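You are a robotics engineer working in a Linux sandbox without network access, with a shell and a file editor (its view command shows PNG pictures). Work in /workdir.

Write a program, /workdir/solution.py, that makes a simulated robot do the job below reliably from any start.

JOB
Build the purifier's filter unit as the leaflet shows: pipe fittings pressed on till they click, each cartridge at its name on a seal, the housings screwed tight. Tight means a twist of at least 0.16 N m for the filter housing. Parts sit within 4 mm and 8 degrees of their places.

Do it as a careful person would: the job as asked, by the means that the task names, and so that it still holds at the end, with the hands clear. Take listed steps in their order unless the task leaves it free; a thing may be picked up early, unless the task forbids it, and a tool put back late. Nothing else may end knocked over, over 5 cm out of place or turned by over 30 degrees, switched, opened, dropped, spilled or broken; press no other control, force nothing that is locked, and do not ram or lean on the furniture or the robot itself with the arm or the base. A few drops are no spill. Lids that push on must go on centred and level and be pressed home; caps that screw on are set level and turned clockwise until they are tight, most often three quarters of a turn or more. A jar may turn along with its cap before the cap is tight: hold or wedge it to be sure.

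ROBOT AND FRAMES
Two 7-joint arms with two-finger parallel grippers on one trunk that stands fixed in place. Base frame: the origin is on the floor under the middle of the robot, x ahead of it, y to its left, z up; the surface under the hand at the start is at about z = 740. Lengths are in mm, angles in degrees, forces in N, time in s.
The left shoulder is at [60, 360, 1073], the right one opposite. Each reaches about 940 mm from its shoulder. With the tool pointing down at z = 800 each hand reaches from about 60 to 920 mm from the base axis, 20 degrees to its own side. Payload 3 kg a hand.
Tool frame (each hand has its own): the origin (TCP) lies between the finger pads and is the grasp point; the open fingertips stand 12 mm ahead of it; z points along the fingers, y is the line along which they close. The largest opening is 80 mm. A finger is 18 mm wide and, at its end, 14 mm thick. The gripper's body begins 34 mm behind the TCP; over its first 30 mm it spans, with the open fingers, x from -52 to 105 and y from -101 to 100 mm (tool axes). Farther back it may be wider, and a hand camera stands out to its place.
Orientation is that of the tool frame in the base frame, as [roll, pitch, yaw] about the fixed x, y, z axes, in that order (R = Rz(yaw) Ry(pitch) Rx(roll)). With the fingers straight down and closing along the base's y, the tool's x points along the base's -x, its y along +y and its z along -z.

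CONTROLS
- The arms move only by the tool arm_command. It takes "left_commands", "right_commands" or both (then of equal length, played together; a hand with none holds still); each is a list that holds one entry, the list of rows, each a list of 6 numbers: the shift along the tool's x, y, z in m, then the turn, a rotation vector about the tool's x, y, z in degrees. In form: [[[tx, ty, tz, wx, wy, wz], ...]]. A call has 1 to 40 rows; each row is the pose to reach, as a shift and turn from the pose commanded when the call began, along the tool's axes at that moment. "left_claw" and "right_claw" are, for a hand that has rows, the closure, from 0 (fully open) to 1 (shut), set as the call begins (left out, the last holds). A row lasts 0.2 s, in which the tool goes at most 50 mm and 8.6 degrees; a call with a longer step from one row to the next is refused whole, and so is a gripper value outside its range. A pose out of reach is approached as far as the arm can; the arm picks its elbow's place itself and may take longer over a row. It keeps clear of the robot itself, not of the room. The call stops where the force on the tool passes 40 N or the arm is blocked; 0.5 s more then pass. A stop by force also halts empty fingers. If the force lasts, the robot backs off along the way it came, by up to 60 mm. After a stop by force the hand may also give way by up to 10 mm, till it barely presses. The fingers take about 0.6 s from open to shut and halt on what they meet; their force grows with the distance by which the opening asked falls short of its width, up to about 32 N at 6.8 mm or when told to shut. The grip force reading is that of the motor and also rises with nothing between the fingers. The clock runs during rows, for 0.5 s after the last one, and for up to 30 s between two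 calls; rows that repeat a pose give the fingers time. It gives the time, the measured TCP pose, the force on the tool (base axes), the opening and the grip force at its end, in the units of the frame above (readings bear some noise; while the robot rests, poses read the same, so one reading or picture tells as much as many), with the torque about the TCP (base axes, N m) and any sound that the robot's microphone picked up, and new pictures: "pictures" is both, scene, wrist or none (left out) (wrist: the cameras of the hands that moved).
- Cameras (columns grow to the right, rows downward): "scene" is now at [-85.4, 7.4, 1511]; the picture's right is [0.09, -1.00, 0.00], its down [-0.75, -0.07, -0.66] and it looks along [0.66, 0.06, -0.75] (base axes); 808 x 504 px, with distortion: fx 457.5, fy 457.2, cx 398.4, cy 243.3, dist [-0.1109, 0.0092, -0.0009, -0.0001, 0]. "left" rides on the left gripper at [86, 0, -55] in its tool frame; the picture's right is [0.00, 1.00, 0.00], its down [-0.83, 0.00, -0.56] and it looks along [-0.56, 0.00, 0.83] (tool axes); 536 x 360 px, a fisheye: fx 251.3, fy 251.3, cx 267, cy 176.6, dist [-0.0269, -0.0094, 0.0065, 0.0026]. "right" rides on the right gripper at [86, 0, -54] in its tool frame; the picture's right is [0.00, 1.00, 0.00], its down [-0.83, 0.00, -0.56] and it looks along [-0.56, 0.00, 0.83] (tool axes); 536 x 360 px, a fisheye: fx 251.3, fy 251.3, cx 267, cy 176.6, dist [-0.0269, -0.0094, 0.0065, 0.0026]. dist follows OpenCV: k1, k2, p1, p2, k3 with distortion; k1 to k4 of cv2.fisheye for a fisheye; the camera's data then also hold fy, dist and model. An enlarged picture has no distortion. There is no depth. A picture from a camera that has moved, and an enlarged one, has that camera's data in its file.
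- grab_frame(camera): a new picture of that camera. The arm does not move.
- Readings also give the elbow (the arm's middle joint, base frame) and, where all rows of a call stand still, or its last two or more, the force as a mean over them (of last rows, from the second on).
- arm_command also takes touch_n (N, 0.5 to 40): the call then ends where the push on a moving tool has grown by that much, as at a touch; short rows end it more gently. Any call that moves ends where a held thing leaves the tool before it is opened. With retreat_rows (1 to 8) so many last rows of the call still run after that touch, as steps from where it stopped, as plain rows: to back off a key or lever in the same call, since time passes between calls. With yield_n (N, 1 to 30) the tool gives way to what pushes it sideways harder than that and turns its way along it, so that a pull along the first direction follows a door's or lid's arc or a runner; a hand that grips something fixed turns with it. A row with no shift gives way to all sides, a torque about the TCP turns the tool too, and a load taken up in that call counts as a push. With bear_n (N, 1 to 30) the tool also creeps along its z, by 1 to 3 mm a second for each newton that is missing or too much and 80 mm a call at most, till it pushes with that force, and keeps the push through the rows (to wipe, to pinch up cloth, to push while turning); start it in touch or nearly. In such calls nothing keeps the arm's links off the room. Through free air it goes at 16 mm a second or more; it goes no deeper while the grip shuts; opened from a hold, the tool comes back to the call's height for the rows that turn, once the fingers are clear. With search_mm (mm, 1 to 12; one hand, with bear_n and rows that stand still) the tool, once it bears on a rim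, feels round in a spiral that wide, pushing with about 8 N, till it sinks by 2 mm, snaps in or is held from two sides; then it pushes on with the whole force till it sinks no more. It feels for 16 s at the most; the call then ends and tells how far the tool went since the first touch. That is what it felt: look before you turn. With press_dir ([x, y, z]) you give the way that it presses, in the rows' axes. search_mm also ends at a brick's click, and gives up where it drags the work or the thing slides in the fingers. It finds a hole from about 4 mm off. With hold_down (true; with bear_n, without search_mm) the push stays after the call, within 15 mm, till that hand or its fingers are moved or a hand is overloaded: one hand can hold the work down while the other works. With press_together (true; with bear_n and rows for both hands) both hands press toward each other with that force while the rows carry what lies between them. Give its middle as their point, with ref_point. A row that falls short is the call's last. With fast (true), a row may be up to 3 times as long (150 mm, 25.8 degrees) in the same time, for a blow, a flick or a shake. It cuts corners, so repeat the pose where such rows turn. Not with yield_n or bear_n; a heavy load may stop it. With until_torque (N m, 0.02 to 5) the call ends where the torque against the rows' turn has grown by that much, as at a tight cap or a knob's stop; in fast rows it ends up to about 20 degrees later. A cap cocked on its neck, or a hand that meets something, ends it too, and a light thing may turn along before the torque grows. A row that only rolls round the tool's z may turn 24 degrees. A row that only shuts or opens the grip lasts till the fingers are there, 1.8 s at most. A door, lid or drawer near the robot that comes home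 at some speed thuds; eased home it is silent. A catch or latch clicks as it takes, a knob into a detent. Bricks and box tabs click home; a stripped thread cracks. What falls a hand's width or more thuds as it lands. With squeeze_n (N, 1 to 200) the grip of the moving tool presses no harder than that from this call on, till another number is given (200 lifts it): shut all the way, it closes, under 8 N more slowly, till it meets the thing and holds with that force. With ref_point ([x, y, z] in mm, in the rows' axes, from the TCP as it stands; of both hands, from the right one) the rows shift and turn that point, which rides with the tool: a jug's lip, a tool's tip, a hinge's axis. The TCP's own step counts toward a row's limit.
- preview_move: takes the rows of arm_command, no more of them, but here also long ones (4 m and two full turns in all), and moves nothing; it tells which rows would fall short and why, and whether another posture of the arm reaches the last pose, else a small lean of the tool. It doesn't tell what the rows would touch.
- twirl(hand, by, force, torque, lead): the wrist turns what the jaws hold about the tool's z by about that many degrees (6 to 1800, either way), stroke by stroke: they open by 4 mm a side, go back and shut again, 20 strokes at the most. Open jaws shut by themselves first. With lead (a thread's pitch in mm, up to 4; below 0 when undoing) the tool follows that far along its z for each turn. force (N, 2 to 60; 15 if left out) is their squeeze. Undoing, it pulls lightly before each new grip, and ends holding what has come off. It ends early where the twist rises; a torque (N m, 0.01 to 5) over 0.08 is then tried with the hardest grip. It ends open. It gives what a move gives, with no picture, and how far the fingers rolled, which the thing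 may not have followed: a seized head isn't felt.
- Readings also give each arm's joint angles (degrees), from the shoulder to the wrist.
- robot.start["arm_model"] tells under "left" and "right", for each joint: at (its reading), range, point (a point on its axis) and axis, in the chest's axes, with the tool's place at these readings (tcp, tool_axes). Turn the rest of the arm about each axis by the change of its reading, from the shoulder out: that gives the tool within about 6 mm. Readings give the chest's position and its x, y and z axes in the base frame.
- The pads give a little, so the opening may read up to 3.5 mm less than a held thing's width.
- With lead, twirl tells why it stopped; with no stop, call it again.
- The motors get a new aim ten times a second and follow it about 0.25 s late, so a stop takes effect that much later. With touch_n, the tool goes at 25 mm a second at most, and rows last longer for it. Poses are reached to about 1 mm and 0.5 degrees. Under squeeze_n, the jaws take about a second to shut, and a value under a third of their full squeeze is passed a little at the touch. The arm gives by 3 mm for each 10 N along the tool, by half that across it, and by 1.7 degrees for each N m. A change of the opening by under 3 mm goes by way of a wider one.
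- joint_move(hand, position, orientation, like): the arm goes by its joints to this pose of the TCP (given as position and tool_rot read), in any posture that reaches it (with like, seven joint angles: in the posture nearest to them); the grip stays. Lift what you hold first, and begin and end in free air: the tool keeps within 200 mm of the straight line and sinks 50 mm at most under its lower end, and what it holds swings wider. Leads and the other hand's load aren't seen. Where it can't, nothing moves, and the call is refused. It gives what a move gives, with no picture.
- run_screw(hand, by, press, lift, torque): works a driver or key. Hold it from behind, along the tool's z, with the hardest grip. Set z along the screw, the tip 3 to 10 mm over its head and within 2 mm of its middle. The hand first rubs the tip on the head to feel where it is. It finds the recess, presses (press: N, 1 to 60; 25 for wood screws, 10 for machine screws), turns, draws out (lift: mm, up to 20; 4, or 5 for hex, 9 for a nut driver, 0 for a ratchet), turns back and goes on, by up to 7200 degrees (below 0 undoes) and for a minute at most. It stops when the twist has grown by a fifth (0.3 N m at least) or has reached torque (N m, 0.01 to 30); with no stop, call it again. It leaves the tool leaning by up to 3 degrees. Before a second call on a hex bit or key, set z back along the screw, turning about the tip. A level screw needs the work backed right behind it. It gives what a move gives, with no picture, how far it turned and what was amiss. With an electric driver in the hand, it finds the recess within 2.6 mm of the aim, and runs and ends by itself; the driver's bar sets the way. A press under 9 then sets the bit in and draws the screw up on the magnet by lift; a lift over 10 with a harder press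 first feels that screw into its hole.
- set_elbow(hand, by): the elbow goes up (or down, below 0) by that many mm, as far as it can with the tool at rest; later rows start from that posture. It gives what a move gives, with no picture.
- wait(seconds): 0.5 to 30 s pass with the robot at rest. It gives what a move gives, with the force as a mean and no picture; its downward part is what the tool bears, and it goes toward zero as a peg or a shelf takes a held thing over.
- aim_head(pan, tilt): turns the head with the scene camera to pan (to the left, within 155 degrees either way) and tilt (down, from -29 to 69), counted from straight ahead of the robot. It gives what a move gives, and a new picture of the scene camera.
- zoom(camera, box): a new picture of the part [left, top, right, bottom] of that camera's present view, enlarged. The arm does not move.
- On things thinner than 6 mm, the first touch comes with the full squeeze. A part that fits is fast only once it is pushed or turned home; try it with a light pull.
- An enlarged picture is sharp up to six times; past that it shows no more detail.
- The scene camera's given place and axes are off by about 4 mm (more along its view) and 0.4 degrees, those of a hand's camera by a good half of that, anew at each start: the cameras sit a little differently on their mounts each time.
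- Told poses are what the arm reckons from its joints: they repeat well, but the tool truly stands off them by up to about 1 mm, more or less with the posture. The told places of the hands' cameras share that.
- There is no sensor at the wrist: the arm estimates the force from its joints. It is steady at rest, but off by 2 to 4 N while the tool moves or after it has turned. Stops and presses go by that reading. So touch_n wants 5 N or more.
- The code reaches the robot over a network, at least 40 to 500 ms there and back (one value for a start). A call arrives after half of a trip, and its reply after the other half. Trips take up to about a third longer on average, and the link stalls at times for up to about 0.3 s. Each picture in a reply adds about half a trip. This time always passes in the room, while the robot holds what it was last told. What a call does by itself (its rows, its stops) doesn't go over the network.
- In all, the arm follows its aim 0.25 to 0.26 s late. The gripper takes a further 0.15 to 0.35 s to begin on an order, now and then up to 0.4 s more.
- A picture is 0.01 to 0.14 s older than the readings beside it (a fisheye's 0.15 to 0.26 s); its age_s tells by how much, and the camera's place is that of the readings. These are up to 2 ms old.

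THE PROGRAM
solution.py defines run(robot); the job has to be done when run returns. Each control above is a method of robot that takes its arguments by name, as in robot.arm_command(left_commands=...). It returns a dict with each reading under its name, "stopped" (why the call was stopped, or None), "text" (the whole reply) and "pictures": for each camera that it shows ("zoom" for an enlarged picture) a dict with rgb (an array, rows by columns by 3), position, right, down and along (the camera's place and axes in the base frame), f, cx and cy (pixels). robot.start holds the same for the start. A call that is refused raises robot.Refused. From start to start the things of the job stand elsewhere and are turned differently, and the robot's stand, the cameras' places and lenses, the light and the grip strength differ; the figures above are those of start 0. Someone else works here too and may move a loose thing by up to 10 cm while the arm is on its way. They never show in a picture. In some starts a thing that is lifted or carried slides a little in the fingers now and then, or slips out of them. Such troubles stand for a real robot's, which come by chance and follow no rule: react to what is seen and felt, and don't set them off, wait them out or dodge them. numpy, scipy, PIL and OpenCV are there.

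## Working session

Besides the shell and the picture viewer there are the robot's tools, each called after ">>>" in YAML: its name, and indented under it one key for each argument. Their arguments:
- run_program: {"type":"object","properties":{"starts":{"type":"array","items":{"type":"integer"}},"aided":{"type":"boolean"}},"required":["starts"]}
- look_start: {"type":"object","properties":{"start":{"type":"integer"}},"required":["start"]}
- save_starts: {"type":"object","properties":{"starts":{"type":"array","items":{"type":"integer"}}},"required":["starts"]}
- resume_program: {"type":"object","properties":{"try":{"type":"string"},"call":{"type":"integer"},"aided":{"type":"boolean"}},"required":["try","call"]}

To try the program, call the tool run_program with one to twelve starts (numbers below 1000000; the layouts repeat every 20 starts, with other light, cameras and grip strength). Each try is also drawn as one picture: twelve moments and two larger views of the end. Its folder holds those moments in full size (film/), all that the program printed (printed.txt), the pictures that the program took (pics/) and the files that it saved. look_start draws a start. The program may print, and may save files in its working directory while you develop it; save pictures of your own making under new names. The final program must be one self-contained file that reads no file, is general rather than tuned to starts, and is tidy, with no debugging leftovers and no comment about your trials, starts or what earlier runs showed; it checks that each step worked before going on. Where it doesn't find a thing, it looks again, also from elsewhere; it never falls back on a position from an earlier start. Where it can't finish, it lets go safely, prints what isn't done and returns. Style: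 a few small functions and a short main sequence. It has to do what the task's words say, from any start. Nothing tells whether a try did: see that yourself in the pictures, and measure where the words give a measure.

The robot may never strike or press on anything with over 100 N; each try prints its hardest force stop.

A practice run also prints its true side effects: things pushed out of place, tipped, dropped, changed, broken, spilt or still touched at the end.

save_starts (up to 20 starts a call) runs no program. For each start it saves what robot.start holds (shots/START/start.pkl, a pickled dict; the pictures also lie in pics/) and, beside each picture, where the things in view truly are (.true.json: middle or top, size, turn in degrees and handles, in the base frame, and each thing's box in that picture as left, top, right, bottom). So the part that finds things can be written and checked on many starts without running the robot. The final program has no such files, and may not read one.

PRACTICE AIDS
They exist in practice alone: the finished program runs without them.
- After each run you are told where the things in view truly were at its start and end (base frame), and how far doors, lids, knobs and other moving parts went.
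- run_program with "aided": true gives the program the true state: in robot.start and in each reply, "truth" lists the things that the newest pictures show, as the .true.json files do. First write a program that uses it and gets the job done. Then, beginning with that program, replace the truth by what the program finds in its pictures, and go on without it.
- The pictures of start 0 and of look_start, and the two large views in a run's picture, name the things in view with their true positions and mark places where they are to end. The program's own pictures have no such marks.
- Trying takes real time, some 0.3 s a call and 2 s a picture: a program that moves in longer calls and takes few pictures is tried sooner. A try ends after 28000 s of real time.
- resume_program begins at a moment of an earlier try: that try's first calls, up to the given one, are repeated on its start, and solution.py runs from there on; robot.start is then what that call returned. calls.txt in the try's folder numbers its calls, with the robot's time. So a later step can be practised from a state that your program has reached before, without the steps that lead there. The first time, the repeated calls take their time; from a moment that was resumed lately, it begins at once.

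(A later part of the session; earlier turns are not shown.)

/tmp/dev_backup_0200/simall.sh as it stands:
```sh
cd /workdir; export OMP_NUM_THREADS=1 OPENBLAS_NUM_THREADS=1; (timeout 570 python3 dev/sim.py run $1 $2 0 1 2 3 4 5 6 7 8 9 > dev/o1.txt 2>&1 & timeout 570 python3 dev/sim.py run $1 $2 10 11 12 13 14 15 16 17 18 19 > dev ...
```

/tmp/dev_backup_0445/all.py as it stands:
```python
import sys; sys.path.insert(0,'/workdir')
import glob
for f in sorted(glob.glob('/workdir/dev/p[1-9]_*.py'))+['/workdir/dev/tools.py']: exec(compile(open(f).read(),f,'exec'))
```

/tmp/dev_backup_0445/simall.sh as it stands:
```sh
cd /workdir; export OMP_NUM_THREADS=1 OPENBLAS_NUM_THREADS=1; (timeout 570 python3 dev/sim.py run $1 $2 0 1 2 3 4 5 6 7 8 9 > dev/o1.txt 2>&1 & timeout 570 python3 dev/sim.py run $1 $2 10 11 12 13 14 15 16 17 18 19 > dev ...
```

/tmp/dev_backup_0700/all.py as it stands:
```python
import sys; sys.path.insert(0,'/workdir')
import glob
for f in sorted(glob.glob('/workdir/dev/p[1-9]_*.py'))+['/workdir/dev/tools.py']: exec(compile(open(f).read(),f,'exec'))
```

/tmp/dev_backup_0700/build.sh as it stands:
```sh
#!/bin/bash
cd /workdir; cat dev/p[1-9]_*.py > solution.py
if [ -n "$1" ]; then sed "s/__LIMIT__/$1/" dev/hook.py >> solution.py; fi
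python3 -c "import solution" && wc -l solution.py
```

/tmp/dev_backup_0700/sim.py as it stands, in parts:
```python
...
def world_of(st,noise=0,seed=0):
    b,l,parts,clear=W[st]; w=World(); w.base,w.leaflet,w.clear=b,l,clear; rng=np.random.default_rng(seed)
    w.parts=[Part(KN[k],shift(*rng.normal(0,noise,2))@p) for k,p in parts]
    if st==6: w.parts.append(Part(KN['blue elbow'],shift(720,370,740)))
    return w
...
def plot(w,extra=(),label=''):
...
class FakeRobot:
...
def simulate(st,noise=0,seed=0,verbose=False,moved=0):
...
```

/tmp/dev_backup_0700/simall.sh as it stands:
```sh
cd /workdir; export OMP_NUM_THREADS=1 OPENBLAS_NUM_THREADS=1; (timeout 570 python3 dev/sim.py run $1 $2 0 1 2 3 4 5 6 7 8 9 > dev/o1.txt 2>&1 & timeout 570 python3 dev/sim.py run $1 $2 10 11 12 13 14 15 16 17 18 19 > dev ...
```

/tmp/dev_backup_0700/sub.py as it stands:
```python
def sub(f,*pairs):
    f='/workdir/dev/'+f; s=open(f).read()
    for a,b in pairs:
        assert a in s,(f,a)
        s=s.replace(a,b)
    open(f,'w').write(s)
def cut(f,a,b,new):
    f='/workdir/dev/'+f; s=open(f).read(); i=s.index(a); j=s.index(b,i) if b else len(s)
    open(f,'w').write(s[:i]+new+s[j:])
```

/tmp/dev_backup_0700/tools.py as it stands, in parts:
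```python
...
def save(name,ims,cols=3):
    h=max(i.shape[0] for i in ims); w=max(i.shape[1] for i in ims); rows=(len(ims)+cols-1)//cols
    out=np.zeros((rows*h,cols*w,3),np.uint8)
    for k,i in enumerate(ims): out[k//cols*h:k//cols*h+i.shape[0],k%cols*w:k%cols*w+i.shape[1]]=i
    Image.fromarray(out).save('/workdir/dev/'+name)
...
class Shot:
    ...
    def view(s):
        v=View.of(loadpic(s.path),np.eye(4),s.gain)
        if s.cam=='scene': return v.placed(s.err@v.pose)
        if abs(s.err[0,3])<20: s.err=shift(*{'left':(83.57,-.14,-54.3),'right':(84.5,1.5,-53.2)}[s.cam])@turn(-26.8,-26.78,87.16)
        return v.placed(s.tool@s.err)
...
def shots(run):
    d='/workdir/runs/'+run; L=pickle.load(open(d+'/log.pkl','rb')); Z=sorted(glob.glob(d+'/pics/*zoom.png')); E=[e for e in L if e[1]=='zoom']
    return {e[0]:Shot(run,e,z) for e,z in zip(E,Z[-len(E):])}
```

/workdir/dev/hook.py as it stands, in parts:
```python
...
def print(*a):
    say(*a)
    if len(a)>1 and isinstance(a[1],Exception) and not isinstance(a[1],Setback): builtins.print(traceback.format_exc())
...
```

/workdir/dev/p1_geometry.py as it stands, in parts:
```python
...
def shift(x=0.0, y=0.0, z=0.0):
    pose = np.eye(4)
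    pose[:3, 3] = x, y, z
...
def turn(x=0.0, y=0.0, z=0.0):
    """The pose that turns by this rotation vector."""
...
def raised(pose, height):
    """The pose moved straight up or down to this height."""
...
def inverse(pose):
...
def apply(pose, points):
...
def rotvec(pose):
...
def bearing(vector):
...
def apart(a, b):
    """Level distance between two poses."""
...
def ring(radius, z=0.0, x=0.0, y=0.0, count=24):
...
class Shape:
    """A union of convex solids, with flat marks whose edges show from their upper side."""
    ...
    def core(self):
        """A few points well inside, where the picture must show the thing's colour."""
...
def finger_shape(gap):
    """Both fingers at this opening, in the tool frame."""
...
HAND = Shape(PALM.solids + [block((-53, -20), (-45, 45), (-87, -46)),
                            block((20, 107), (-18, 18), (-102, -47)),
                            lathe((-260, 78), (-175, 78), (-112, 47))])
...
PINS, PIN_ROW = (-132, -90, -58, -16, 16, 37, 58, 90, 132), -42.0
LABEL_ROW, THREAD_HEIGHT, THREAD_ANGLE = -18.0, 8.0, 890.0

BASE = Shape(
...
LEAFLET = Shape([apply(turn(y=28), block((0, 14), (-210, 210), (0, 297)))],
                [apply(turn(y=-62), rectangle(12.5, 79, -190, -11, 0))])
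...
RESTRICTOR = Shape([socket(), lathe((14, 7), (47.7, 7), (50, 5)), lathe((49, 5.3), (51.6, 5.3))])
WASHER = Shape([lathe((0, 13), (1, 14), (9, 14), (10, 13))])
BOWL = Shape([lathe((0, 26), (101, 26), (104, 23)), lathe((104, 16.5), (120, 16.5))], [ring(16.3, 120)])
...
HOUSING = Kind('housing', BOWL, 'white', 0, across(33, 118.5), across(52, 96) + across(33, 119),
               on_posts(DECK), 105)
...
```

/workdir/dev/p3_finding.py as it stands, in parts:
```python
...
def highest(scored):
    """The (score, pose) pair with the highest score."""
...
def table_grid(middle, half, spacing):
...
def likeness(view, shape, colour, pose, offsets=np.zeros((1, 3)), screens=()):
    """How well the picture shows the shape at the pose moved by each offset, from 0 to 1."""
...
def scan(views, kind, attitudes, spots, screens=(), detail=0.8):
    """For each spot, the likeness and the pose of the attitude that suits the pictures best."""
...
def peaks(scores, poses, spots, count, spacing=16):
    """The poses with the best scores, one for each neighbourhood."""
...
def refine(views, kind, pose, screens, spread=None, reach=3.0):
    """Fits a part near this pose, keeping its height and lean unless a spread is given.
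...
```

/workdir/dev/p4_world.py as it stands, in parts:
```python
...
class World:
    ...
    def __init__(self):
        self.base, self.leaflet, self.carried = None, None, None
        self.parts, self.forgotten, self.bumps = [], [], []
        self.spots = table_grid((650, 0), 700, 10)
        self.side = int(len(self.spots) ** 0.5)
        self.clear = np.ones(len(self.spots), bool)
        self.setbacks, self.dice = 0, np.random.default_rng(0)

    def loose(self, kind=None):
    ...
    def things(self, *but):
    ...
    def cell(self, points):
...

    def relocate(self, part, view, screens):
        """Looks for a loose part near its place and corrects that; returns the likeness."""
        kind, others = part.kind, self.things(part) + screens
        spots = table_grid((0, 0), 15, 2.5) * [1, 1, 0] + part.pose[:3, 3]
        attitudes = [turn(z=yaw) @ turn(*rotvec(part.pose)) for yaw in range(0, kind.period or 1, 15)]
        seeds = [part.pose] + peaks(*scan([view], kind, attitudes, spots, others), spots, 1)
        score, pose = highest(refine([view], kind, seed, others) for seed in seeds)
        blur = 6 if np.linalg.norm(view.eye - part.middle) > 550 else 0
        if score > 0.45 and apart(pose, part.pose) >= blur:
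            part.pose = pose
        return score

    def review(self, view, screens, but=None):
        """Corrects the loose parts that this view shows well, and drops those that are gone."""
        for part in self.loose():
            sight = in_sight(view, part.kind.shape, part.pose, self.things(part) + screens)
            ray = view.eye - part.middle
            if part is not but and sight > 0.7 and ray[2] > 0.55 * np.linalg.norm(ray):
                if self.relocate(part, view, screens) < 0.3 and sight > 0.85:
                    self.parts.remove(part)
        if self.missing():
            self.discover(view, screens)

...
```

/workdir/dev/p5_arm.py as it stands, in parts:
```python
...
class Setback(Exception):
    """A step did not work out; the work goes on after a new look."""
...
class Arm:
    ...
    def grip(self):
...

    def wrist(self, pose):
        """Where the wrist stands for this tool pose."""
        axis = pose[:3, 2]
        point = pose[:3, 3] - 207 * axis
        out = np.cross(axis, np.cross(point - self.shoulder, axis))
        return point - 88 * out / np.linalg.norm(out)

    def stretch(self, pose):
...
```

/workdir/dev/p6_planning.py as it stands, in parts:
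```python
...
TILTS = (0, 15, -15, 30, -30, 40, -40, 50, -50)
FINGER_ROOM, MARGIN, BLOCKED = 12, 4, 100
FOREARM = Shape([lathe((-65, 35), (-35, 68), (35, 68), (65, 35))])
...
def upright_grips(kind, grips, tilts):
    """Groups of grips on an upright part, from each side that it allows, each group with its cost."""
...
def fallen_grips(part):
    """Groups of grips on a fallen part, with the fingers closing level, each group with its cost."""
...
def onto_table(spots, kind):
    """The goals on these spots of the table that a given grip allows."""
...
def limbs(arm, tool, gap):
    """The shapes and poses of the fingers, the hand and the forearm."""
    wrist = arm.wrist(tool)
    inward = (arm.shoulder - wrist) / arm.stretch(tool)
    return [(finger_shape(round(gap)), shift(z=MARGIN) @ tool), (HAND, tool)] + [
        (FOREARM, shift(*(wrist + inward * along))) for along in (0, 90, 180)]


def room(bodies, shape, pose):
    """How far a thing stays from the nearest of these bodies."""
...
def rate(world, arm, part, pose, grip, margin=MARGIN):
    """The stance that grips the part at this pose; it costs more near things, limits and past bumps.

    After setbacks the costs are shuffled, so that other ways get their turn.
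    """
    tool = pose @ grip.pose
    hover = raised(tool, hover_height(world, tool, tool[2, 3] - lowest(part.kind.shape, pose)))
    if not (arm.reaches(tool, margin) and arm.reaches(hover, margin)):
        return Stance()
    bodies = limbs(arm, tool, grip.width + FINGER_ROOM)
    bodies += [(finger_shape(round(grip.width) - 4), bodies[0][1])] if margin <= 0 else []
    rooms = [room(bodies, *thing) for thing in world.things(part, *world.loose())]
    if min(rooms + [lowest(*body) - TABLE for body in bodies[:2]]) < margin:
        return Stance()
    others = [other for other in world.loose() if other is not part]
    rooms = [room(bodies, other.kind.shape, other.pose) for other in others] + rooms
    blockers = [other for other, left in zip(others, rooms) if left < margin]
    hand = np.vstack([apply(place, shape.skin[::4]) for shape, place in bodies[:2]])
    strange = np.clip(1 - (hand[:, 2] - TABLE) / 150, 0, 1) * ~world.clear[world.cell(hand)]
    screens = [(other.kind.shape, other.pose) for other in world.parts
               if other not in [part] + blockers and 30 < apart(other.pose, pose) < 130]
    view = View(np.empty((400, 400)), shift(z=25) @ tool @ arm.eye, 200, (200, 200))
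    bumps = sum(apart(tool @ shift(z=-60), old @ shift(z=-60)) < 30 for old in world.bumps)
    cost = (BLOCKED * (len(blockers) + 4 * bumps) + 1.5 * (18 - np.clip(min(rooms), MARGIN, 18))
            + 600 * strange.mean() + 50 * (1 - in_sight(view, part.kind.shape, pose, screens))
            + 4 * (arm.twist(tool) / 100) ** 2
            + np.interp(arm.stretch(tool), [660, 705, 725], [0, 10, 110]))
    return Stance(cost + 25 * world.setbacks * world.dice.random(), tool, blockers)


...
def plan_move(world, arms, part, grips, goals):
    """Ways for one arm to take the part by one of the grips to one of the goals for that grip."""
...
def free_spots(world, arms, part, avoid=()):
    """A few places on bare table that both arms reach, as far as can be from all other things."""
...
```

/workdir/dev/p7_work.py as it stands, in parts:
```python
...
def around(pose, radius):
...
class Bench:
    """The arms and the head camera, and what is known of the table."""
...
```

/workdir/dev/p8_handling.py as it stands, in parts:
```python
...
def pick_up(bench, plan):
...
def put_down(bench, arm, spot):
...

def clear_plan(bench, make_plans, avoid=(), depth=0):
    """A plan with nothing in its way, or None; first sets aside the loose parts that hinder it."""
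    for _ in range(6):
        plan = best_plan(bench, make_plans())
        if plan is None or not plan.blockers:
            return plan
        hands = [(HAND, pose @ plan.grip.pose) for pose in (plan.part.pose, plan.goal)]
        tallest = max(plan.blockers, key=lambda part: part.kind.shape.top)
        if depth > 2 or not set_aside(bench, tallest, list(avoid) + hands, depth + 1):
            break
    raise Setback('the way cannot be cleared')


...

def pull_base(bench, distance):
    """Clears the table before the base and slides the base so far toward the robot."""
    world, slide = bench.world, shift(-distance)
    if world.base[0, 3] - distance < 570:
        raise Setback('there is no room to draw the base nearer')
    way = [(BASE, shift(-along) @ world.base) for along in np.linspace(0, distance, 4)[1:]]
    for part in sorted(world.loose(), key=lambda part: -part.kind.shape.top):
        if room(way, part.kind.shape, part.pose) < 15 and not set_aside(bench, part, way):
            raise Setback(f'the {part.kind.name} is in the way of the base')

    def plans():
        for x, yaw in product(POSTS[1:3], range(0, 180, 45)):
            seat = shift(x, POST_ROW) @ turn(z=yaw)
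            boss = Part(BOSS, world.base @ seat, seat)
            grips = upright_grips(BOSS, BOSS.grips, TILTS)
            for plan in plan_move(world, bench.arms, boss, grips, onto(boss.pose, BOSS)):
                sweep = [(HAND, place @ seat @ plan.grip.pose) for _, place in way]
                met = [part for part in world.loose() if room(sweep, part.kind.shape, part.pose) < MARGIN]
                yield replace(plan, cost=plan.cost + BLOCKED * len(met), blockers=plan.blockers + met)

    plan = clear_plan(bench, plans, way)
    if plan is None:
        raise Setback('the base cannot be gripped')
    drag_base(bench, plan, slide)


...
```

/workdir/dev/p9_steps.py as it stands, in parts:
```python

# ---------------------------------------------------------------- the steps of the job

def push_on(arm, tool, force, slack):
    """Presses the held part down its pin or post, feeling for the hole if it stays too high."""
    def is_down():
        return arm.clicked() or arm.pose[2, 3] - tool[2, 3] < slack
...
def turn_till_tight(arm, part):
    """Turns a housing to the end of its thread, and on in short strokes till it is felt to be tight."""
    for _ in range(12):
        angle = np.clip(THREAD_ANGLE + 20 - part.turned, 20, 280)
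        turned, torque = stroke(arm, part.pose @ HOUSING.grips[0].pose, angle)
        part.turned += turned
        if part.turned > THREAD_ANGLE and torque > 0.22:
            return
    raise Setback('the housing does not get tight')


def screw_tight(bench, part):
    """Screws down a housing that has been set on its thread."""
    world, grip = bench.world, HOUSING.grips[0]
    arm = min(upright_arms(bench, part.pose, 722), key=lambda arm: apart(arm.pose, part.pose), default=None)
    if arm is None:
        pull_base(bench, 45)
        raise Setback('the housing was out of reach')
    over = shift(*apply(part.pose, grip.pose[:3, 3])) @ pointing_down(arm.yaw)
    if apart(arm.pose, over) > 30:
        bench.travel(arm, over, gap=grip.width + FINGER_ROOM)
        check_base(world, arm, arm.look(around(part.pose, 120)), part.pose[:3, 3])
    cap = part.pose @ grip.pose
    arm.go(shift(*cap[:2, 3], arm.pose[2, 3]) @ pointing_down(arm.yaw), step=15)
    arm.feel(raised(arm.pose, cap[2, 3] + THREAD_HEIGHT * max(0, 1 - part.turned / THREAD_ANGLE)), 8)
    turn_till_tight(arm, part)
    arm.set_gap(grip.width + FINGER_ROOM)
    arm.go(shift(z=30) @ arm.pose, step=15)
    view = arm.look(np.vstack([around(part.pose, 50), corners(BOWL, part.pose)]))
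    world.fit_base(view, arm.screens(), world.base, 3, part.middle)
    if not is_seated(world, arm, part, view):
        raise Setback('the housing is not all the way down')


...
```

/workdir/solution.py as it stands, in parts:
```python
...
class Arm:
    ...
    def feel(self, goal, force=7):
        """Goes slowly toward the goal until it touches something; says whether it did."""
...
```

```bash
cd /workdir/dev; export OMP_NUM_THREADS=1 OPENBLAS_NUM_THREADS=1; bash simall.sh 2 1 > /tmp/sim_before.txt 2>&1; cat > /tmp/e3.py <<'EOF'
exec(open('/workdir/dev/sub.py').read())
sub('p1_geometry.py',
("WASHER = Shape(","RESTRICTOR.core = np.vstack([RESTRICTOR.core[:40], ring(6.2, 46, count=30)])  # only its rim is red on top\nWASHER = Shape("))
cut('p4_world.py','    def relocate','    def review','''    def relocate(self, part, view, screens):
        """Looks for a loose part near its place and corrects that; returns the likeness.

        The known pose is kept against others that fit hardly better, and against distant views.
        """
        kind, others = part.kind, self.things(part) + screens
        spots = table_grid((0, 0), 15, 2.5) * [1, 1, 0] + part.pose[:3, 3]
        attitudes = [turn(z=yaw) @ turn(*rotvec(part.pose)) for yaw in range(0, kind.period or 1, 15)]
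        seeds = peaks(*scan([view], kind, attitudes, spots, others), spots, 1)
        seeds += [part.pose @ turn(z=180)] if kind.period == 360 else []
        rivals = [refine([view], kind, seed, others) for seed in seeds]
        score, pose = refine([view], kind, part.pose, others)
        score, pose = highest([(score, pose)] + [rival for rival in rivals if rival[0] > score + 0.05])
        blur = 8 if np.linalg.norm(view.eye - part.middle) > 550 else 0
        if score > 0.45 and apart(pose, part.pose) >= blur:
            part.pose = pose
        return score

''')
sub('p5_arm.py',
('''    def wrist(self, pose):
        """Where the wrist stands for this tool pose."""
        axis = pose[:3, 2]
        point = pose[:3, 3] - 207 * axis
        out = np.cross(axis, np.cross(point - self.shoulder, axis))
        return point - 88 * out / np.linalg.norm(out)
''','''    def wrist(self, pose, swivel=0):
        """Where the wrist stands for this tool pose, if it is swung so far about the tool's axis."""
        axis = pose[:3, 2]
        point = pose[:3, 3] - 207 * axis
        side = np.cross(point - self.shoulder, axis)
        offset = np.cos(np.radians(swivel)) * np.cross(axis, side) + np.sin(np.radians(swivel)) * side
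        return point - 88 * offset / np.linalg.norm(side)
'''))
sub('p6_planning.py',
('''    """The shapes and poses of the fingers, the hand and the forearm."""
    wrist = arm.wrist(tool)
    inward = (arm.shoulder - wrist) / arm.stretch(tool)
    return [(finger_shape(round(gap)), shift(z=MARGIN) @ tool), (HAND, tool)] + [
        (FOREARM, shift(*(wrist + inward * along))) for along in (0, 90, 180)]
''','''    """The shapes and poses of the fingers, the hand, and the forearm wherever the wrist may swing."""
    wrist = arm.wrist(tool)
    inward = (arm.shoulder - wrist) / arm.stretch(tool)
    forearm = [wrist + inward * along for along in (0, 90, 180)] + [arm.wrist(tool, 35), arm.wrist(tool, -35)]
    hand = [(finger_shape(round(gap)), shift(z=MARGIN) @ tool), (HAND, tool)]
    return hand + [(FOREARM, shift(*point)) for point in forearm]
'''))
EOF
python3 /tmp/e3.py; bash simall.sh 2 1 > /tmp/sim_after.txt 2>&1; wc /tmp/sim_*.txt; diff <(sed 's/ [0-9.]*s\b//' /tmp/sim_before.txt) <(sed 's/ [0-9.]*s\b//' /tmp/sim_after.txt) | cut -c1-330 | head -30
```

```text
  20  318 1683 /tmp/sim_after.txt
  20  319 1678 /tmp/sim_before.txt
  40  637 3361 total
1c1
< 0 OK 21 moves: [ 79. 102.  76.] 696 lin/30 [hou] [hou] [blu^] sea/-30
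---
> 0 OK 22 moves: [75. 97. 74.] 696 lin/30 [hou] [hou] [blu^] [mem]
3,4c3,4
< 2 OK 19 moves: [ 83. 107.  86.] 707 lin/-15 lin/15 lin/-30 [hou] sea/-30 hou/-30 hou/15
< 3 OK 26 moves: [72. 91. 60.] 697 [sed] [mem] [lin] [lin] PULL92 [hou] ora/15 [hou] blu/15 [res/-50^(206)] hou/15
---
> 2 OK 20 moves: [ 79. 105.  91.] 707 lin/-15 lin/15 lin/-30 [hou] [car] hou/-30 hou/15
> 3 OK 27 moves: [74. 96. 71.] 714 [sed] [mem] [lin] [lin] PULL92 [hou] ora/15 [hou] blu/15 [hou/15] [res/-40^(188)]
20c20
< 19 OK 21 moves: [ 85. 112.  92.] 674 lin/-15 [hou] [ora/15] ora/-30 [hou] sea/15 car/-15
---
> 19 OK 21 moves: [ 86. 112.  91.] 674 lin/-15 [hou] [ora/15] ora/-30 [hou] sea/15 car/-15
```

```bash
cd /workdir/dev; export OMP_NUM_THREADS=1 OPENBLAS_NUM_THREADS=1; sed -n '/^if __name__/,$p' sim.py | tail -12 | cut -c1-200; for s in 2 3; do bash simall.sh 3 $s | grep -v " OK " ; done; cat > t45.py <<'EOF'
exec(open('/workdir/dev/all.py').read())
for run,name,ns in (('019_start319','orange elbow',(143,146,155,165,174,184)),('019_start311','blue elbow',(184,187,222,229,232)),('019_start303','restrictor',(358,361,371,374))):
    S=shots(run)
    for n in ns:
        s=S[n]; p=[p for p in s.world.parts if p.kind.name==name][0]; y=bearing(p.pose[:,0]); sc=s.world.relocate(p,s.view,s.screens); print(n,round(y),'->',round(bearing(p.pose[:,0])),round(sc,2),p.pose[:2,3])
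EOF
python3 t45.py
```

```text
            for seat in kind.seats: persist(b,inst,kind,seat)
    except Setback: ok=False
    del G['print']
    short=[l for l in log if len(l)>3]
    print(st,'OK' if ok else 'FAIL at '+kind.name,'%d moves %.0fs:'%(len(log),time.time()-t),np.mean(H,0)[:3].round(),round(np.max(H,0)[3]),' '.join(log if verbose else short)[:260],flush=True)
    return b,ok
if __name__=='__main__' and sys.argv[1]=='run':
    ims=[]
    for s in sys.argv[4:]:
        b,ok=simulate(int(s),float(sys.argv[2]),int(sys.argv[3]),moved=int(sys.argv[3])>0 and 3)
        if not ok: ims.append(plot(b.world,label=s))
    if ims: save('f%s.png'%sys.argv[4],ims,3)
9 FAIL at link pipe 13 moves 17s: [53. 74. 76.] 544 PULL17 lin/30 [mem] !the way cannot be clea !the way cannot be clea !the way cannot be clea !the way cannot be clea !the way cannot be clea !the way cannot be clea !the way cannot be clea !the way cannot be clea !the way cannot be clea !the way cannot be clea
143 -86 -> -87 0.89 [510.28 -17.9 ]
146 -87 -> -87 0.89 [510.27 -18.97]
155 93 -> -87 0.84 [509.67 -17.87]
165 -87 -> -87 0.89 [510.08 -19.28]
174 93 -> -87 0.82 [509.65 -17.73]
184 -87 -> -87 0.89 [510.01 -18.82]
184 -48 -> -50 0.91 [874.94 336.54]
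187 -50 -> -48 0.88 [875.5  335.91]
222 129 -> -50 0.9 [873.17 338.23]
229 -50 -> -50 0.91 [874.54 336.85]
232 -50 -> -48 0.88 [875.43 335.08]
358 0 -> 0 0.49 [898.59 -41.56]
361 0 -> 0 0.42 [899.55 -41.09]
371 0 -> 0 0.51 [898.57 -41.39]
374 0 -> 0 0.38 [898.31 -41.09]
```

```bash
cd /workdir/dev; export OMP_NUM_THREADS=1 OPENBLAS_NUM_THREADS=1; sed -n 40,75p sim.py | cut -c1-220; cd /workdir; for s in 2 3; do python3 dev/sim.py run 3 $s 9 | cut -c1-120; done; ls -la dev/f9.png
```

```text
        w.parts.remove(plan.part); plan.arm.load=Part(plan.part.kind,inverse(plan.grip.pose)); carry(plan)
    def put(bench,arm,spot): w.parts.append(Part(arm.load.kind,settled(arm.load.kind,spot,25))); L=leaning(arm.load.kind,spot); arm.load=None; log[-1]='['+log[-1]+('~%.0f'%L if L>1 else '')+']'
    def drag(bench,plan,slide): w.move_base(slide@w.base); log.append('PULL%.0f'%-slide[0,3])
    def inst(bench,kind,seat):
        plan=plan_fitting(bench,kind,seat); pick(bench,plan); plan.arm.load=None; w.parts.append(Part(kind,plan.goal,inverse(w.base)@plan.goal))
    G.update(pick_up=pick,put_down=put,drag_base=drag,recover=lambda b:None,print=lambda *a,**k:log.append('!'+str(a[-1])[:22]))
    t=time.time(); ok=True
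    try:
        persist(b,fetch_base)
        for kind in KINDS:
            for seat in kind.seats: persist(b,inst,kind,seat)
    except Setback: ok=False
    del G['print']
    short=[l for l in log if len(l)>3]
    print(st,'OK' if ok else 'FAIL at '+kind.name,'%d moves %.0fs:'%(len(log),time.time()-t),np.mean(H,0)[:3].round(),round(np.max(H,0)[3]),' '.join(log if verbose else short)[:260],flush=True)
    return b,ok
if __name__=='__main__' and sys.argv[1]=='run':
    ims=[]
    for s in sys.argv[4:]:
        b,ok=simulate(int(s),float(sys.argv[2]),int(sys.argv[3]),moved=int(sys.argv[3])>0 and 3)
        if not ok: ims.append(plot(b.world,label=s))
    if ims: save('f%s.png'%sys.argv[4],ims,3)
9 OK 22 moves 13s: [ 82. 105.  83.] 694 PULL17 lin/30 [sed] [ora/-15x(126)] [blu/15x(121)] sea/-15
9 FAIL at link pipe 13 moves 20s: [53. 74. 76.] 544 PULL17 lin/30 [mem] !the way cannot be clea !the way cannot be clea 
-rw-r--r-- 1 agent agent 8545 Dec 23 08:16 dev/f9.png
```

```bash
cd /workdir/dev; export OMP_NUM_THREADS=1 OPENBLAS_NUM_THREADS=1; cat > t46.py <<'EOF'
import sys; A=sys.argv[1:]; sys.argv=['x','none']
exec(open('/workdir/dev/sim.py').read())
_sa=set_aside; T=[]
def set_aside(bench,part,avoid=(),depth=0):
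    T.append('  '*depth+'aside %s %s'%(part.kind.name,part.pose[:2,3].round()))
    try: r=_sa(bench,part,avoid,depth)
    except Setback as e: T.append('  '*depth+' -> '+str(e)); raise
    T.append('  '*depth+' -> %s'%r); return r
_bp=best_plan
def best_plan(bench,plans):
    plans=list(plans); p=_bp(bench,plans)
    T.append('plan %s'%(p and (p.part.kind.name,p.part.pose[:2,3].round(),'->',p.goal[:2,3].round(),round(p.cost),[(b.kind.name,b.pose[:2,3].round()) for b in p.blockers]),)); return p
b,ok=simulate(int(A[0]),float(A[1]),int(A[2]),moved=3)
import builtins; builtins.print('\n'.join(T[:int(A[3])]))
save('a.png',[cv2.resize(plot(b.world),None,fx=1.6,fy=1.6)],1)
EOF
python3 t46.py 9 3 3 24 | cut -c1-220
```

```text
9 FAIL at link pipe 13 moves 20s: [53. 74. 76.] 544 PULL17 lin/30 [mem] !the way cannot be clea !the way cannot be clea !the way cannot be clea !the way cannot be clea !the way cannot be clea !the way cannot be clea !the
plan ('base', array([749.,  84.]), '->', array([749.,  84.]), 36, [])
plan ('link pipe', array([564., 108.]), '->', array([666., 121.]), 63, [])
plan ('link pipe', array([469.,  -7.]), '->', array([666.,  47.]), 138, [('link pipe', array([500.,   5.]))])
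  aside link pipe [500.   5.]
plan ('link pipe', array([500.,   5.]), '->', array([520., 150.]), 225, [('membrane cartridge', array([601.,  36.])), ('link pipe', array([469.,  -7.]))])
    aside membrane cartridge [601.  36.]
plan ('membrane cartridge', array([601.,  36.]), '->', array([ 390., -150.]), 8, [])
     -> True
plan ('link pipe', array([500.,   5.]), '->', array([520., 150.]), 125, [('link pipe', array([469.,  -7.]))])
    aside link pipe [469.  -7.]
plan ('link pipe', array([469.,  -7.]), '->', array([380., 250.]), 130, [('link pipe', array([500.,   5.]))])
      aside link pipe [500.   5.]
plan ('link pipe', array([500.,   5.]), '->', array([ 470., -280.]), 130, [('link pipe', array([469.,  -7.]))])
       -> the way cannot be cleared
     -> the way cannot be cleared
   -> the way cannot be cleared
plan ('link pipe', array([469.,  -7.]), '->', array([666.,  47.]), 154, [('link pipe', array([500.,   5.]))])
  aside link pipe [500.   5.]
plan ('link pipe', array([500.,   5.]), '->', array([ 380., -270.]), 142, [('link pipe', array([469.,  -7.]))])
    aside link pipe [469.  -7.]
plan ('link pipe', array([469.,  -7.]), '->', array([540., 180.]), 134, [('link pipe', array([500.,   5.]))])
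      aside link pipe [500.   5.]
plan ('link pipe', array([500.,   5.]), '->', array([380., 250.]), 142, [('link pipe', array([469.,  -7.]))])
       -> the way cannot be cleared
```

View /workdir/dev/a.png

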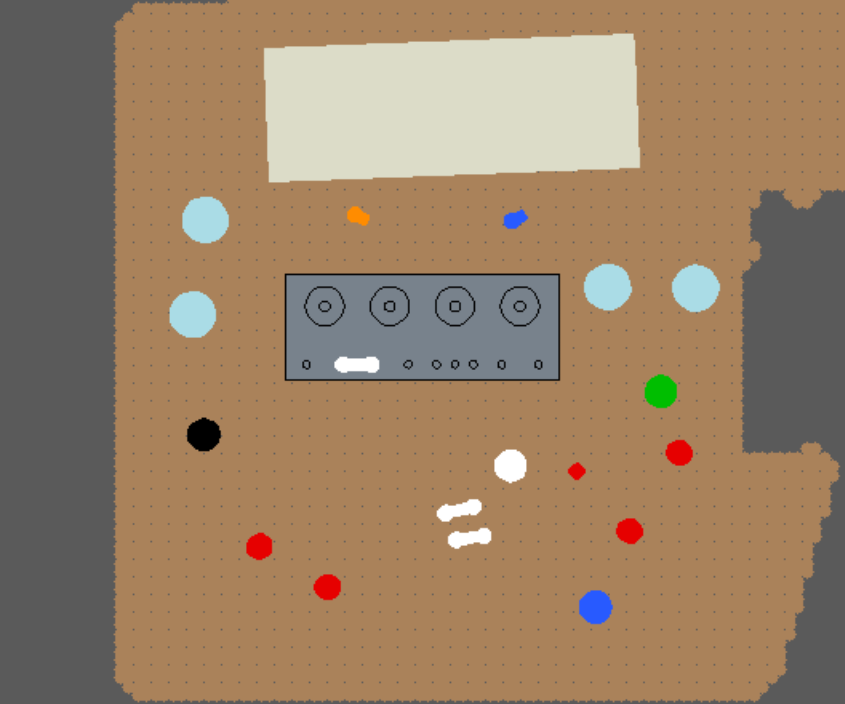

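```bash
cd /workdir/dev; export OMP_NUM_THREADS=1 OPENBLAS_NUM_THREADS=1; cat > /tmp/e4.py <<'EOF'
exec(open('/workdir/dev/sub.py').read())
cut('p8_handling.py','def clear_plan','def pull_base','''def clear_plan(bench, make_plans, avoid=()):
    """A plan with nothing in its way, or None; first sets aside the loose parts that hinder it."""
    for _ in range(6):
        plan = best_plan(bench, make_plans())
        if plan is None or not plan.blockers:
            return plan
        hands = [(HAND, pose @ plan.grip.pose) for pose in (plan.part.pose, plan.goal)]
        tallest = max(plan.blockers, key=lambda part: part.kind.shape.top)
        if len(bench.world.waiting) > 3 or not set_aside(bench, tallest, list(avoid) + hands):
            break
    raise Setback('the way cannot be cleared')


def set_aside(bench, part, avoid=()):
    """Stands a loose part on a free spot that both arms reach; says whether there was a way."""
    world, kind = bench.world, part.kind

    def plans():
        grips = fallen_grips(part)
        if part.pose[2, 2] > 0.999:
            grips = [*upright_grips(kind, kind.grips, TILTS), *((cost + 300, group) for cost, group in grips)]
        goals = onto_table(free_spots(world, bench.arms, part, avoid), kind)
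        return plan_move(world, bench.arms, part, grips, goals) if part in world.parts else []

    world.waiting.append(part)
    try:
        plan = clear_plan(bench, plans, avoid)
    finally:
        world.waiting.pop()
    if plan:
        pick_up(bench, plan)
        put_down(bench, plan.arm, plan.goal)
    return plan is not None


''')
sub('p4_world.py',("self.parts, self.forgotten, self.bumps = [], [], []","self.parts, self.forgotten, self.waiting, self.bumps = [], [], [], []"))
sub('p6_planning.py',
("    After setbacks the costs are shuffled, so that other ways get their turn.\n",
"    Parts that themselves wait for a free way must not be in it. After setbacks the costs are\n    shuffled, so that other ways get their turn.\n"),
("    rooms = [room(bodies, *thing) for thing in world.things(part, *world.loose())]\n",
"    others = [other for other in world.loose() if other not in [part] + world.waiting]\n    rooms = [room(bodies, *thing) for thing in world.things(part, *others)]\n"),
("    others = [other for other in world.loose() if other is not part]\n",""))
s=open('/workdir/dev/t46.py').read().replace("def set_aside(bench,part,avoid=(),depth=0):","def set_aside(bench,part,avoid=()):\n    depth=len(bench.world.waiting)").replace("_sa(bench,part,avoid,depth)","_sa(bench,part,avoid)"); open('/workdir/dev/t46.py','w').write(s)
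sub('sim.py',("moved=int(sys.argv[3])>0 and 3","moved=int(sys.argv[3])>0 and (3 if int(sys.argv[3])<10 else 12)"))
EOF
python3 /tmp/e4.py; python3 t46.py 9 3 3 0 | cut -c1-220; bash simall.sh 2 1 > /tmp/sim_after2.txt 2>&1; diff <(sed 's/ [0-9.]*s\b//' /tmp/sim_after.txt) <(sed 's/ [0-9.]*s\b//' /tmp/sim_after2.txt) | cut -c1-250 | head; bash simall.sh 2 11 | grep -v " OK " | cut -c1-250
```

```text
9 OK 24 moves 15s: [ 77. 102.  84.] 694 PULL17 lin/30 [mem] [lin^x(320)] [lin/15] [ora/-15x(125)] [blu/15x(121)] sea/-15
```

```bash
cd /workdir/dev; export OMP_NUM_THREADS=1 OPENBLAS_NUM_THREADS=1; for s in 12 13; do bash simall.sh 2 $s > /tmp/s$s.txt; grep -c " OK " /tmp/s$s.txt; grep -v " OK " /tmp/s$s.txt | cut -c1-250; done; tail -22 sim2.py | cut -c1-200
```

```text
12
0 FAIL at housing 29 moves 29s: [78. 95. 61.] 694 lin/15 [hou] [blu^] sea/15 sea/15 !the base cannot be gri !the base cannot be gri !the base cannot be gri !the base cannot be gri !the base cannot be gri !the base cannot be gri !the base cannot be gr
1 FAIL at housing 29 moves 27s: [ 86. 100.  59.] 689 [sed] ora/15 [blu/-15^] blu/30 sea/-15 !the base cannot be gri !the base cannot be gri !the base cannot be gri !the base cannot be gri !the base cannot be gri !the base cannot be gri !the base cann
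10 FAIL at housing 29 moves 29s: [ 79. 104.  83.] 702 [mem] [hou] ora/15 blu/-15 sea/-15 sea/-15 hou/15 hou/15 !the base cannot be gri !the base cannot be gri !the base cannot be gri !the base cannot be gri !the base cannot be gri !the base cannot be
12 FAIL at housing 31 moves 30s: [75. 93. 66.] 706 lin/15 [mem] [ora/-15^] [hou] [hou] sea/15 sea/-30 !the base cannot be gri !the base cannot be gri !the base cannot be gri !the base cannot be gri !the base cannot be gri !the base cannot be gri !the
13 FAIL at housing 28 moves 27s: [ 89. 110.  69.] 689 [lin^] ora/-30 sea/-15 sed/15 !the base cannot be gri !the base cannot be gri !the base cannot be gri !the base cannot be gri !the base cannot be gri !the base cannot be gri !the base cannot be gr
15 FAIL at housing 30 moves 25s: [79. 96. 64.] 686 [sea] PULL37 [mem] sea/-30(112) hou/15 !the base cannot be gri !the base cannot be gri !the base cannot be gri !the base cannot be gri !the base cannot be gri !the base cannot be gri !the base cannot
16 FAIL at housing 29 moves 29s: [ 83. 105.  78.] 700 lin/15 ora/15 [hou] res/15 [min] sea/15 hou/15 !the base cannot be gri !the base cannot be gri !the base cannot be gri !the base cannot be gri !the base cannot be gri !the base cannot be gri !the 
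18 FAIL at housing 28 moves 23s: [ 83. 103.  70.] 694 lin/15 [hou] ora/15 min/-30 !the base cannot be gri !the base cannot be gri !the base cannot be gri !the base cannot be gri !the base cannot be gri !the base cannot be gri !the base cannot be gri 
20
    states.clear(); G['persist']=grab; b,ok=simulate(st); G['persist']=_p; w=b.world; rng=np.random.default_rng(st+100*int(A[0])); todo=[(k,s) for k in KINDS for s in k.seats]
    for i in rng.choice(18,8,replace=False):
        w.base,parts=states[i]; w.parts=[Part(p.kind,p.pose.copy(),p.seat) for p in parts]; kind,seat=todo[i]; w.setbacks=1
        part=w.loose(kind)[0]; w.parts.remove(part); goal=w.base@seat
        for t in range(300):
            s=rng.uniform(0,1.1); xy=part.pose[:2,3]*(1-s)+goal[:2,3]*s+rng.normal(0,35,2); att=rest_poses(kind,rng)
            deck=BASE.depth(apply(inverse(w.base),[[*xy,750]]))[0]>0
            P=shift(*xy,TABLE+(DECK+.7)*deck)@att
            if w.intrusion(Part(kind,P),w.things())<0.5 and max(overlap(*th,kind.shape,P) for th in w.things())<.5: break
        part=Part(kind,P); w.parts.append(part); log=[]
        def pick(bench,plan):
            T=plan.part.pose@plan.grip.pose; log.append('%s t%.0f c%.0f'%(plan.part.kind.name[:3],np.degrees(np.arcsin(np.clip(-T[2,0],-1,1))),plan.cost)); w.parts.remove(plan.part); plan.arm.load=pla
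        def put(bench,arm,spot):
            k=arm.load.kind; log[-1]+=' ~%.0f d%.0f'%(leaning(k,spot),lowest(k.shape,spot)-TABLE); w.parts.append(Part(k,settled(k,topple(k,spot),25))); arm.load=None
        def drag(bench,plan,slide): w.move_base(slide@w.base); log.append('PULL')
        G.update(pick_up=pick,put_down=put,drag_base=drag); t=time.time(); keep=copy.deepcopy(w); res='ok'
        try: restore_order(b)
        except Setback as e: res='FAIL '+str(e)[:20]; fails.append(plot(keep if 0 else w,[(kind.shape,P)],'%d %s'%(st,kind.name)))
        tot+=1
        if res!='ok' or len(log)>1 or 'v' in A[0]: print('  ',st,kind.name[:9],'deck' if deck else 'table',apply(inverse(w.base),part.middle).round(),'lean %.0f'%leaning(kind,P),res,'|'.join(log),'%.0
print('fails',len(fails),'of',tot)
if fails: save('f%s.png'%A[1],fails[:9],3)
```

```bash
cd /workdir/dev; export OMP_NUM_THREADS=1 OPENBLAS_NUM_THREADS=1; cat > t47.py <<'EOF'
import sys; A=sys.argv[1:]; sys.argv=['x','none']
exec(open('/workdir/dev/sim.py').read())
import builtins
out=[];ims=[]
for st in A[1:]:
    b,ok=simulate(int(st),2,int(A[0]),moved=12); w=b.world; out.append((st,w))
    builtins.print('   ',[(p.pose[:2,3].round(),[round(np.hypot(*(p.pose[:2,3]-a.shoulder[:2]))) for a in b.arms],round(room([(LEAFLET,w.leaflet)],BOWL,p.pose))) for p in w.loose()]); ims.append(plot(w,label=st))
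pickle.dump([(st,w.base,w.leaflet,[(p.kind.name,p.pose,p.seat) for p in w.parts],w.clear) for st,w in out],open('/tmp/stuck%s.pkl'%A[1],'wb')); save('f%s.png'%A[1],ims,4)
EOF
(python3 t47.py 12 0 1 10 12 | grep -v FAIL & python3 t47.py 12 13 15 16 18 | grep -v FAIL; wait); python3 -c "
from PIL import Image; import numpy as np
a=np.vstack([np.array(Image.open(f)) for f in ('f0.png','f13.png')]); Image.fromarray(a).resize((1584,660)).save('a.png')"
```

```text
    [(array([ 935., -198.]), [1038, 890], 22)]
    [(array([ 979., -238.]), [1096, 927], 30)]
    [(array([ 982., -114.]), [1037, 955], 30)]
    [(array([1082., -107.]), [1124, 1053], 30)]
    [(array([ 994., -232.]), [1106, 943], 30)]
    [(array([ 995., -266.]), [1125, 940], 30)]
    [(array([954., -91.]), [1001, 934], 17)]
    [(array([1001., -226.]), [1109, 951], 30)]
```

View /workdir/dev/a.png

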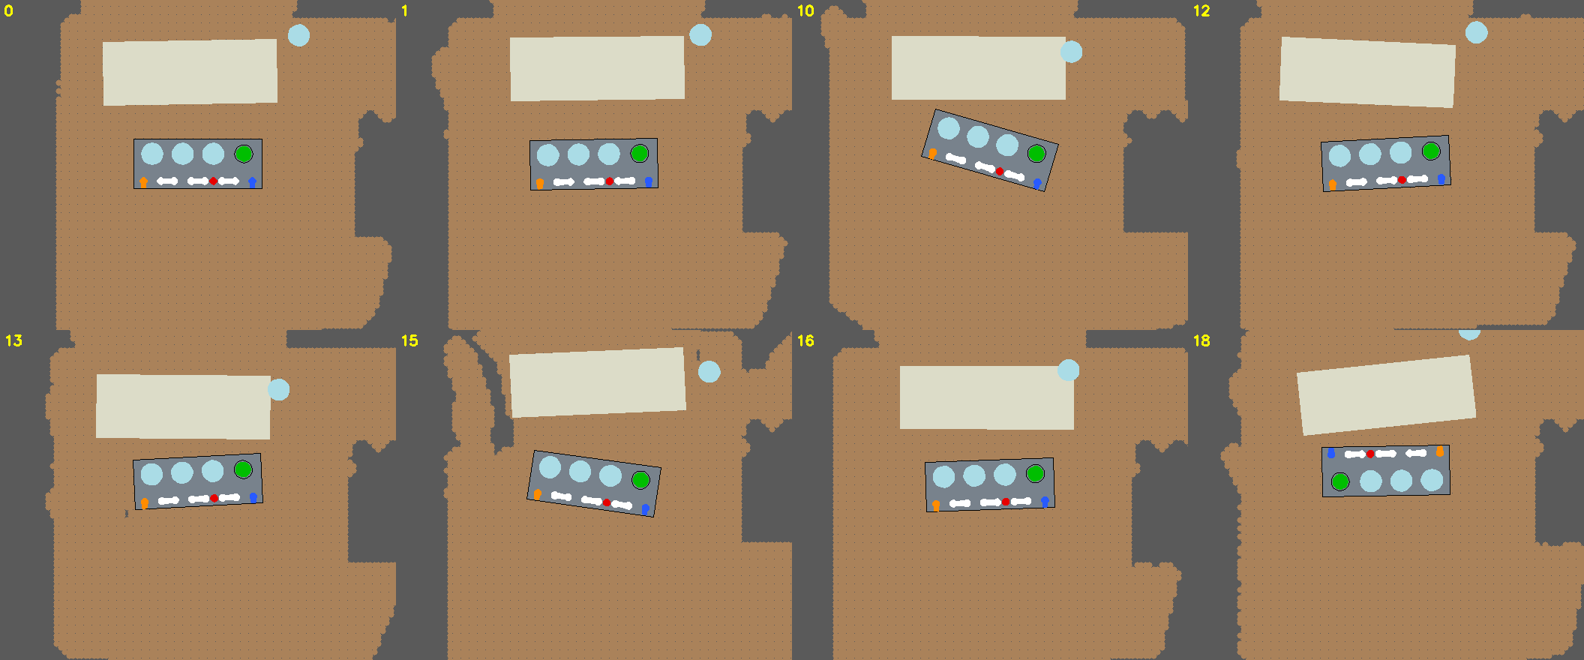

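```bash
cd /workdir/dev; export OMP_NUM_THREADS=1 OPENBLAS_NUM_THREADS=1; python3 - <<'EOF'
import pickle,glob,numpy as np,re
for d in sorted(glob.glob('/workdir/runs/01[2-9]_*/dev.txt')):
    T=open(d).read().split('\n')
    for i,l in enumerate(T):
        if 'is not where it was' in l or 'base is gone' in l:
            a=[x for x in T[:i] if 'PICK' in x][-1:]; b=[x for x in T[i:] if 'PICK' in x][:2]
            f=lambda x:re.search(r'PICK (.*?) (?:left|right) (\[.*?\])',x).expand(r'\1\2')
            print(d[14:-8],l[:12],[f(x) for x in a],'=>',[f(x) for x in b])
EOF
cat > t48.py <<'EOF'
import sys; A=sys.argv[1:]; sys.argv=['x','none']
exec(open('/workdir/dev/sim.py').read())
import builtins; G=globals(); tot=bad=0; ims=[]
for st in map(int,A):
    w=world_of(st); b=Bench(FakeRobot()); b.world=w
    far=[p for p in w.parts if p.pose[0,3]>w.base[0,3]+40]; res=[]
    b.world=w; keep=w.base.copy()
    for p in far:
        P0=p.pose.copy()
        for ang in range(-90,91,45):
            P=shift(*(90*np.array([np.cos(np.radians(ang)),np.sin(np.radians(ang))])))@P0
            if room(w.things(p),p.kind.shape,P)<20 or not w.clear[w.cell(around(P,35))].all() or apply(inverse(w.leaflet),P[:3,3])[0]>0 and abs(apply(inverse(w.leaflet),P[:3,3])[1])<250: continue
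            p.pose=P; kind=p.kind; ok=False
            for pull in (0,45,90):
                w.base=shift(-pull)@keep
                grips=[*upright_grips(kind,kind.grips,TILTS),*((c+300,g) for c,g in fallen_grips(p))]
                if plan_move(w,b.arms,p,grips,onto_table(free_spots(w,b.arms,p),kind)): ok=True; break
                if kind is HOUSING: break
            w.base=keep; tot+=1; bad+=not ok; p.pose=P0
            if not ok: res.append('%s%s r%.0f'%(kind.name[:3],P[:2,3].round(),min(np.hypot(*(P[:2,3]-a.shoulder[:2])) for a in b.arms)))
    if res: builtins.print(st,res,flush=True)
builtins.print(bad,'of',tot)
EOF
(timeout 550 python3 t48.py 0 1 2 3 4 5 6 7 8 9 > o1.txt & timeout 550 python3 t48.py 10 11 12 13 14 15 16 17 18 19 > o2.txt; wait); cat o1.txt o2.txt
```

```text
018_start211 [139 246s] s ['orange elbow[487. -93.]'] => ['orange elbow[ 535. -120.]', 'blue elbow[874. 336.]']
019_start301 [323 563s] s ['seal[ 603. -327.]'] => ['housing[ 615. -251.]', 'seal[ 678. -276.]']
019_start303 [361 711s] s ['restrictor[900. -41.]'] => ['restrictor[898. -41.]', 'housing[ 760. -176.]']
019_start307 [338 555s] s ['seal[352. 350.]'] => ['seal[369. 263.]', 'sediment cartridge[551.  97.]']
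019_start311 [142 264s] s ['orange elbow[486. -92.]'] => ['orange elbow[428. -41.]', 'blue elbow[873. 337.]']
019_start315 [297 570s] s ['seal[630. 355.]'] => ['seal[559. 318.]', 'sediment cartridge[ 600. -140.]']
6 ['hou[971. 411.] r912']
1 of 40
11 ['blu[966. 337.] r906']
14 ['blu[931. 393.] r872']
18 ['hou[ 990. -235.] r938', 'hou[1016. -171.] r975']
4 of 43
```

```bash
cd /workdir/dev; export OMP_NUM_THREADS=1 OPENBLAS_NUM_THREADS=1; cat > /tmp/e5.py <<'EOF'
exec(open('/workdir/dev/sub.py').read())
sub('p9_steps.py',
("        if part.turned > THREAD_ANGLE and torque > 0.22:\n            return\n","        if part.turned > THREAD_ANGLE and torque > TIGHT:\n            print(f'the housing bears a twist of {torque:.2f} N m')\n            return\n"),
("    arm.feel(raised(arm.pose, cap[2, 3] + THREAD_HEIGHT * max(0, 1 - part.turned / THREAD_ANGLE)), 8)\n",
"    proud = THREAD_HEIGHT * max(0, 1 - part.turned / THREAD_ANGLE)\n    arm.feel(raised(arm.pose, cap[2, 3] + proud), 8)\n"),
("# ---------------------------------------------------------------- the steps of the job\n",
"# ---------------------------------------------------------------- the steps of the job\n\nTIGHT = 0.22  # N m: the 0.16 that the job asks for, and some to spare for the reading's noise\n\n"))
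sub('p6_planning.py',
("    forearm = [wrist + inward * along for along in (0, 90, 180)] + [arm.wrist(tool, 35), arm.wrist(tool, -35)]\n",
"    forearm = [wrist + inward * 90, wrist + inward * 180] + [arm.wrist(tool, s) for s in (-35, 0, 35)]\n"))
sub('p8_handling.py',
("            grips = [*upright_grips(kind, kind.grips, TILTS), *((cost + 300, group) for cost, group in grips)]\n",
"            last_resorts = [(cost + 300, group) for cost, group in grips]\n            grips = list(upright_grips(kind, kind.grips, TILTS)) + last_resorts\n"))
sub('p1_geometry.py',
("LABEL_ROW, THREAD_HEIGHT, THREAD_ANGLE = -18.0, 8.0, 890.0\n","LABEL_ROW = -18.0\nTHREAD_HEIGHT, THREAD_ANGLE = 8.0, 890.0\n"),
("RESTRICTOR.core = np.vstack([RESTRICTOR.core[:40], ring(6.2, 46, count=30)])  # only its rim is red on top","RESTRICTOR.core = np.vstack([RESTRICTOR.core[:40], ring(6.2, 46, count=30)])  # end on, only its rim is red"))
EOF
python3 /tmp/e5.py; awk 'length>108' p*.py; ./build.sh; cd /workdir; python3 dev/sim.py run 2 1 3 9 | cut -c1-150; grep -n "print(" solution.py; grep -n "truth\|open(\|pickle" solution.py; sed -n '/the steps of the job/,/^def push_on/p' solution.py; rm -rf /tmp/dev_backup_0830; cp -r dev /tmp/dev_backup_0830; cp solution.py /tmp/solution_0830.py
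```

```text
1885 solution.py
3 OK 27 moves 15s: [74. 96. 71.] 714 [sed] [mem] [lin] [lin] PULL92 [hou] ora/15 [hou] blu/15 [hou/15] [res/-40^(188)]
9 OK 22 moves 11s: [ 83. 106.  87.] 694 PULL17 lin/30 [sed] [ora/-15x(128)] [blu/15x(122)]
1816:            print(f'the housing bears a twist of {torque:.2f} N m')
1858:            print('setback:', setback)
1869:            print('setback:', setback)
1881:            print('fitted:', to_do.pop(0)[0].name)
1883:        print(f'stopped ({setback}); not fitted:', ', '.join(kind.name for kind, _ in to_do))
# ---------------------------------------------------------------- the steps of the job

TIGHT = 0.22  # N m: the 0.16 that the job asks for, and some to spare for the reading's noise


def push_on(arm, tool, force, slack):
```

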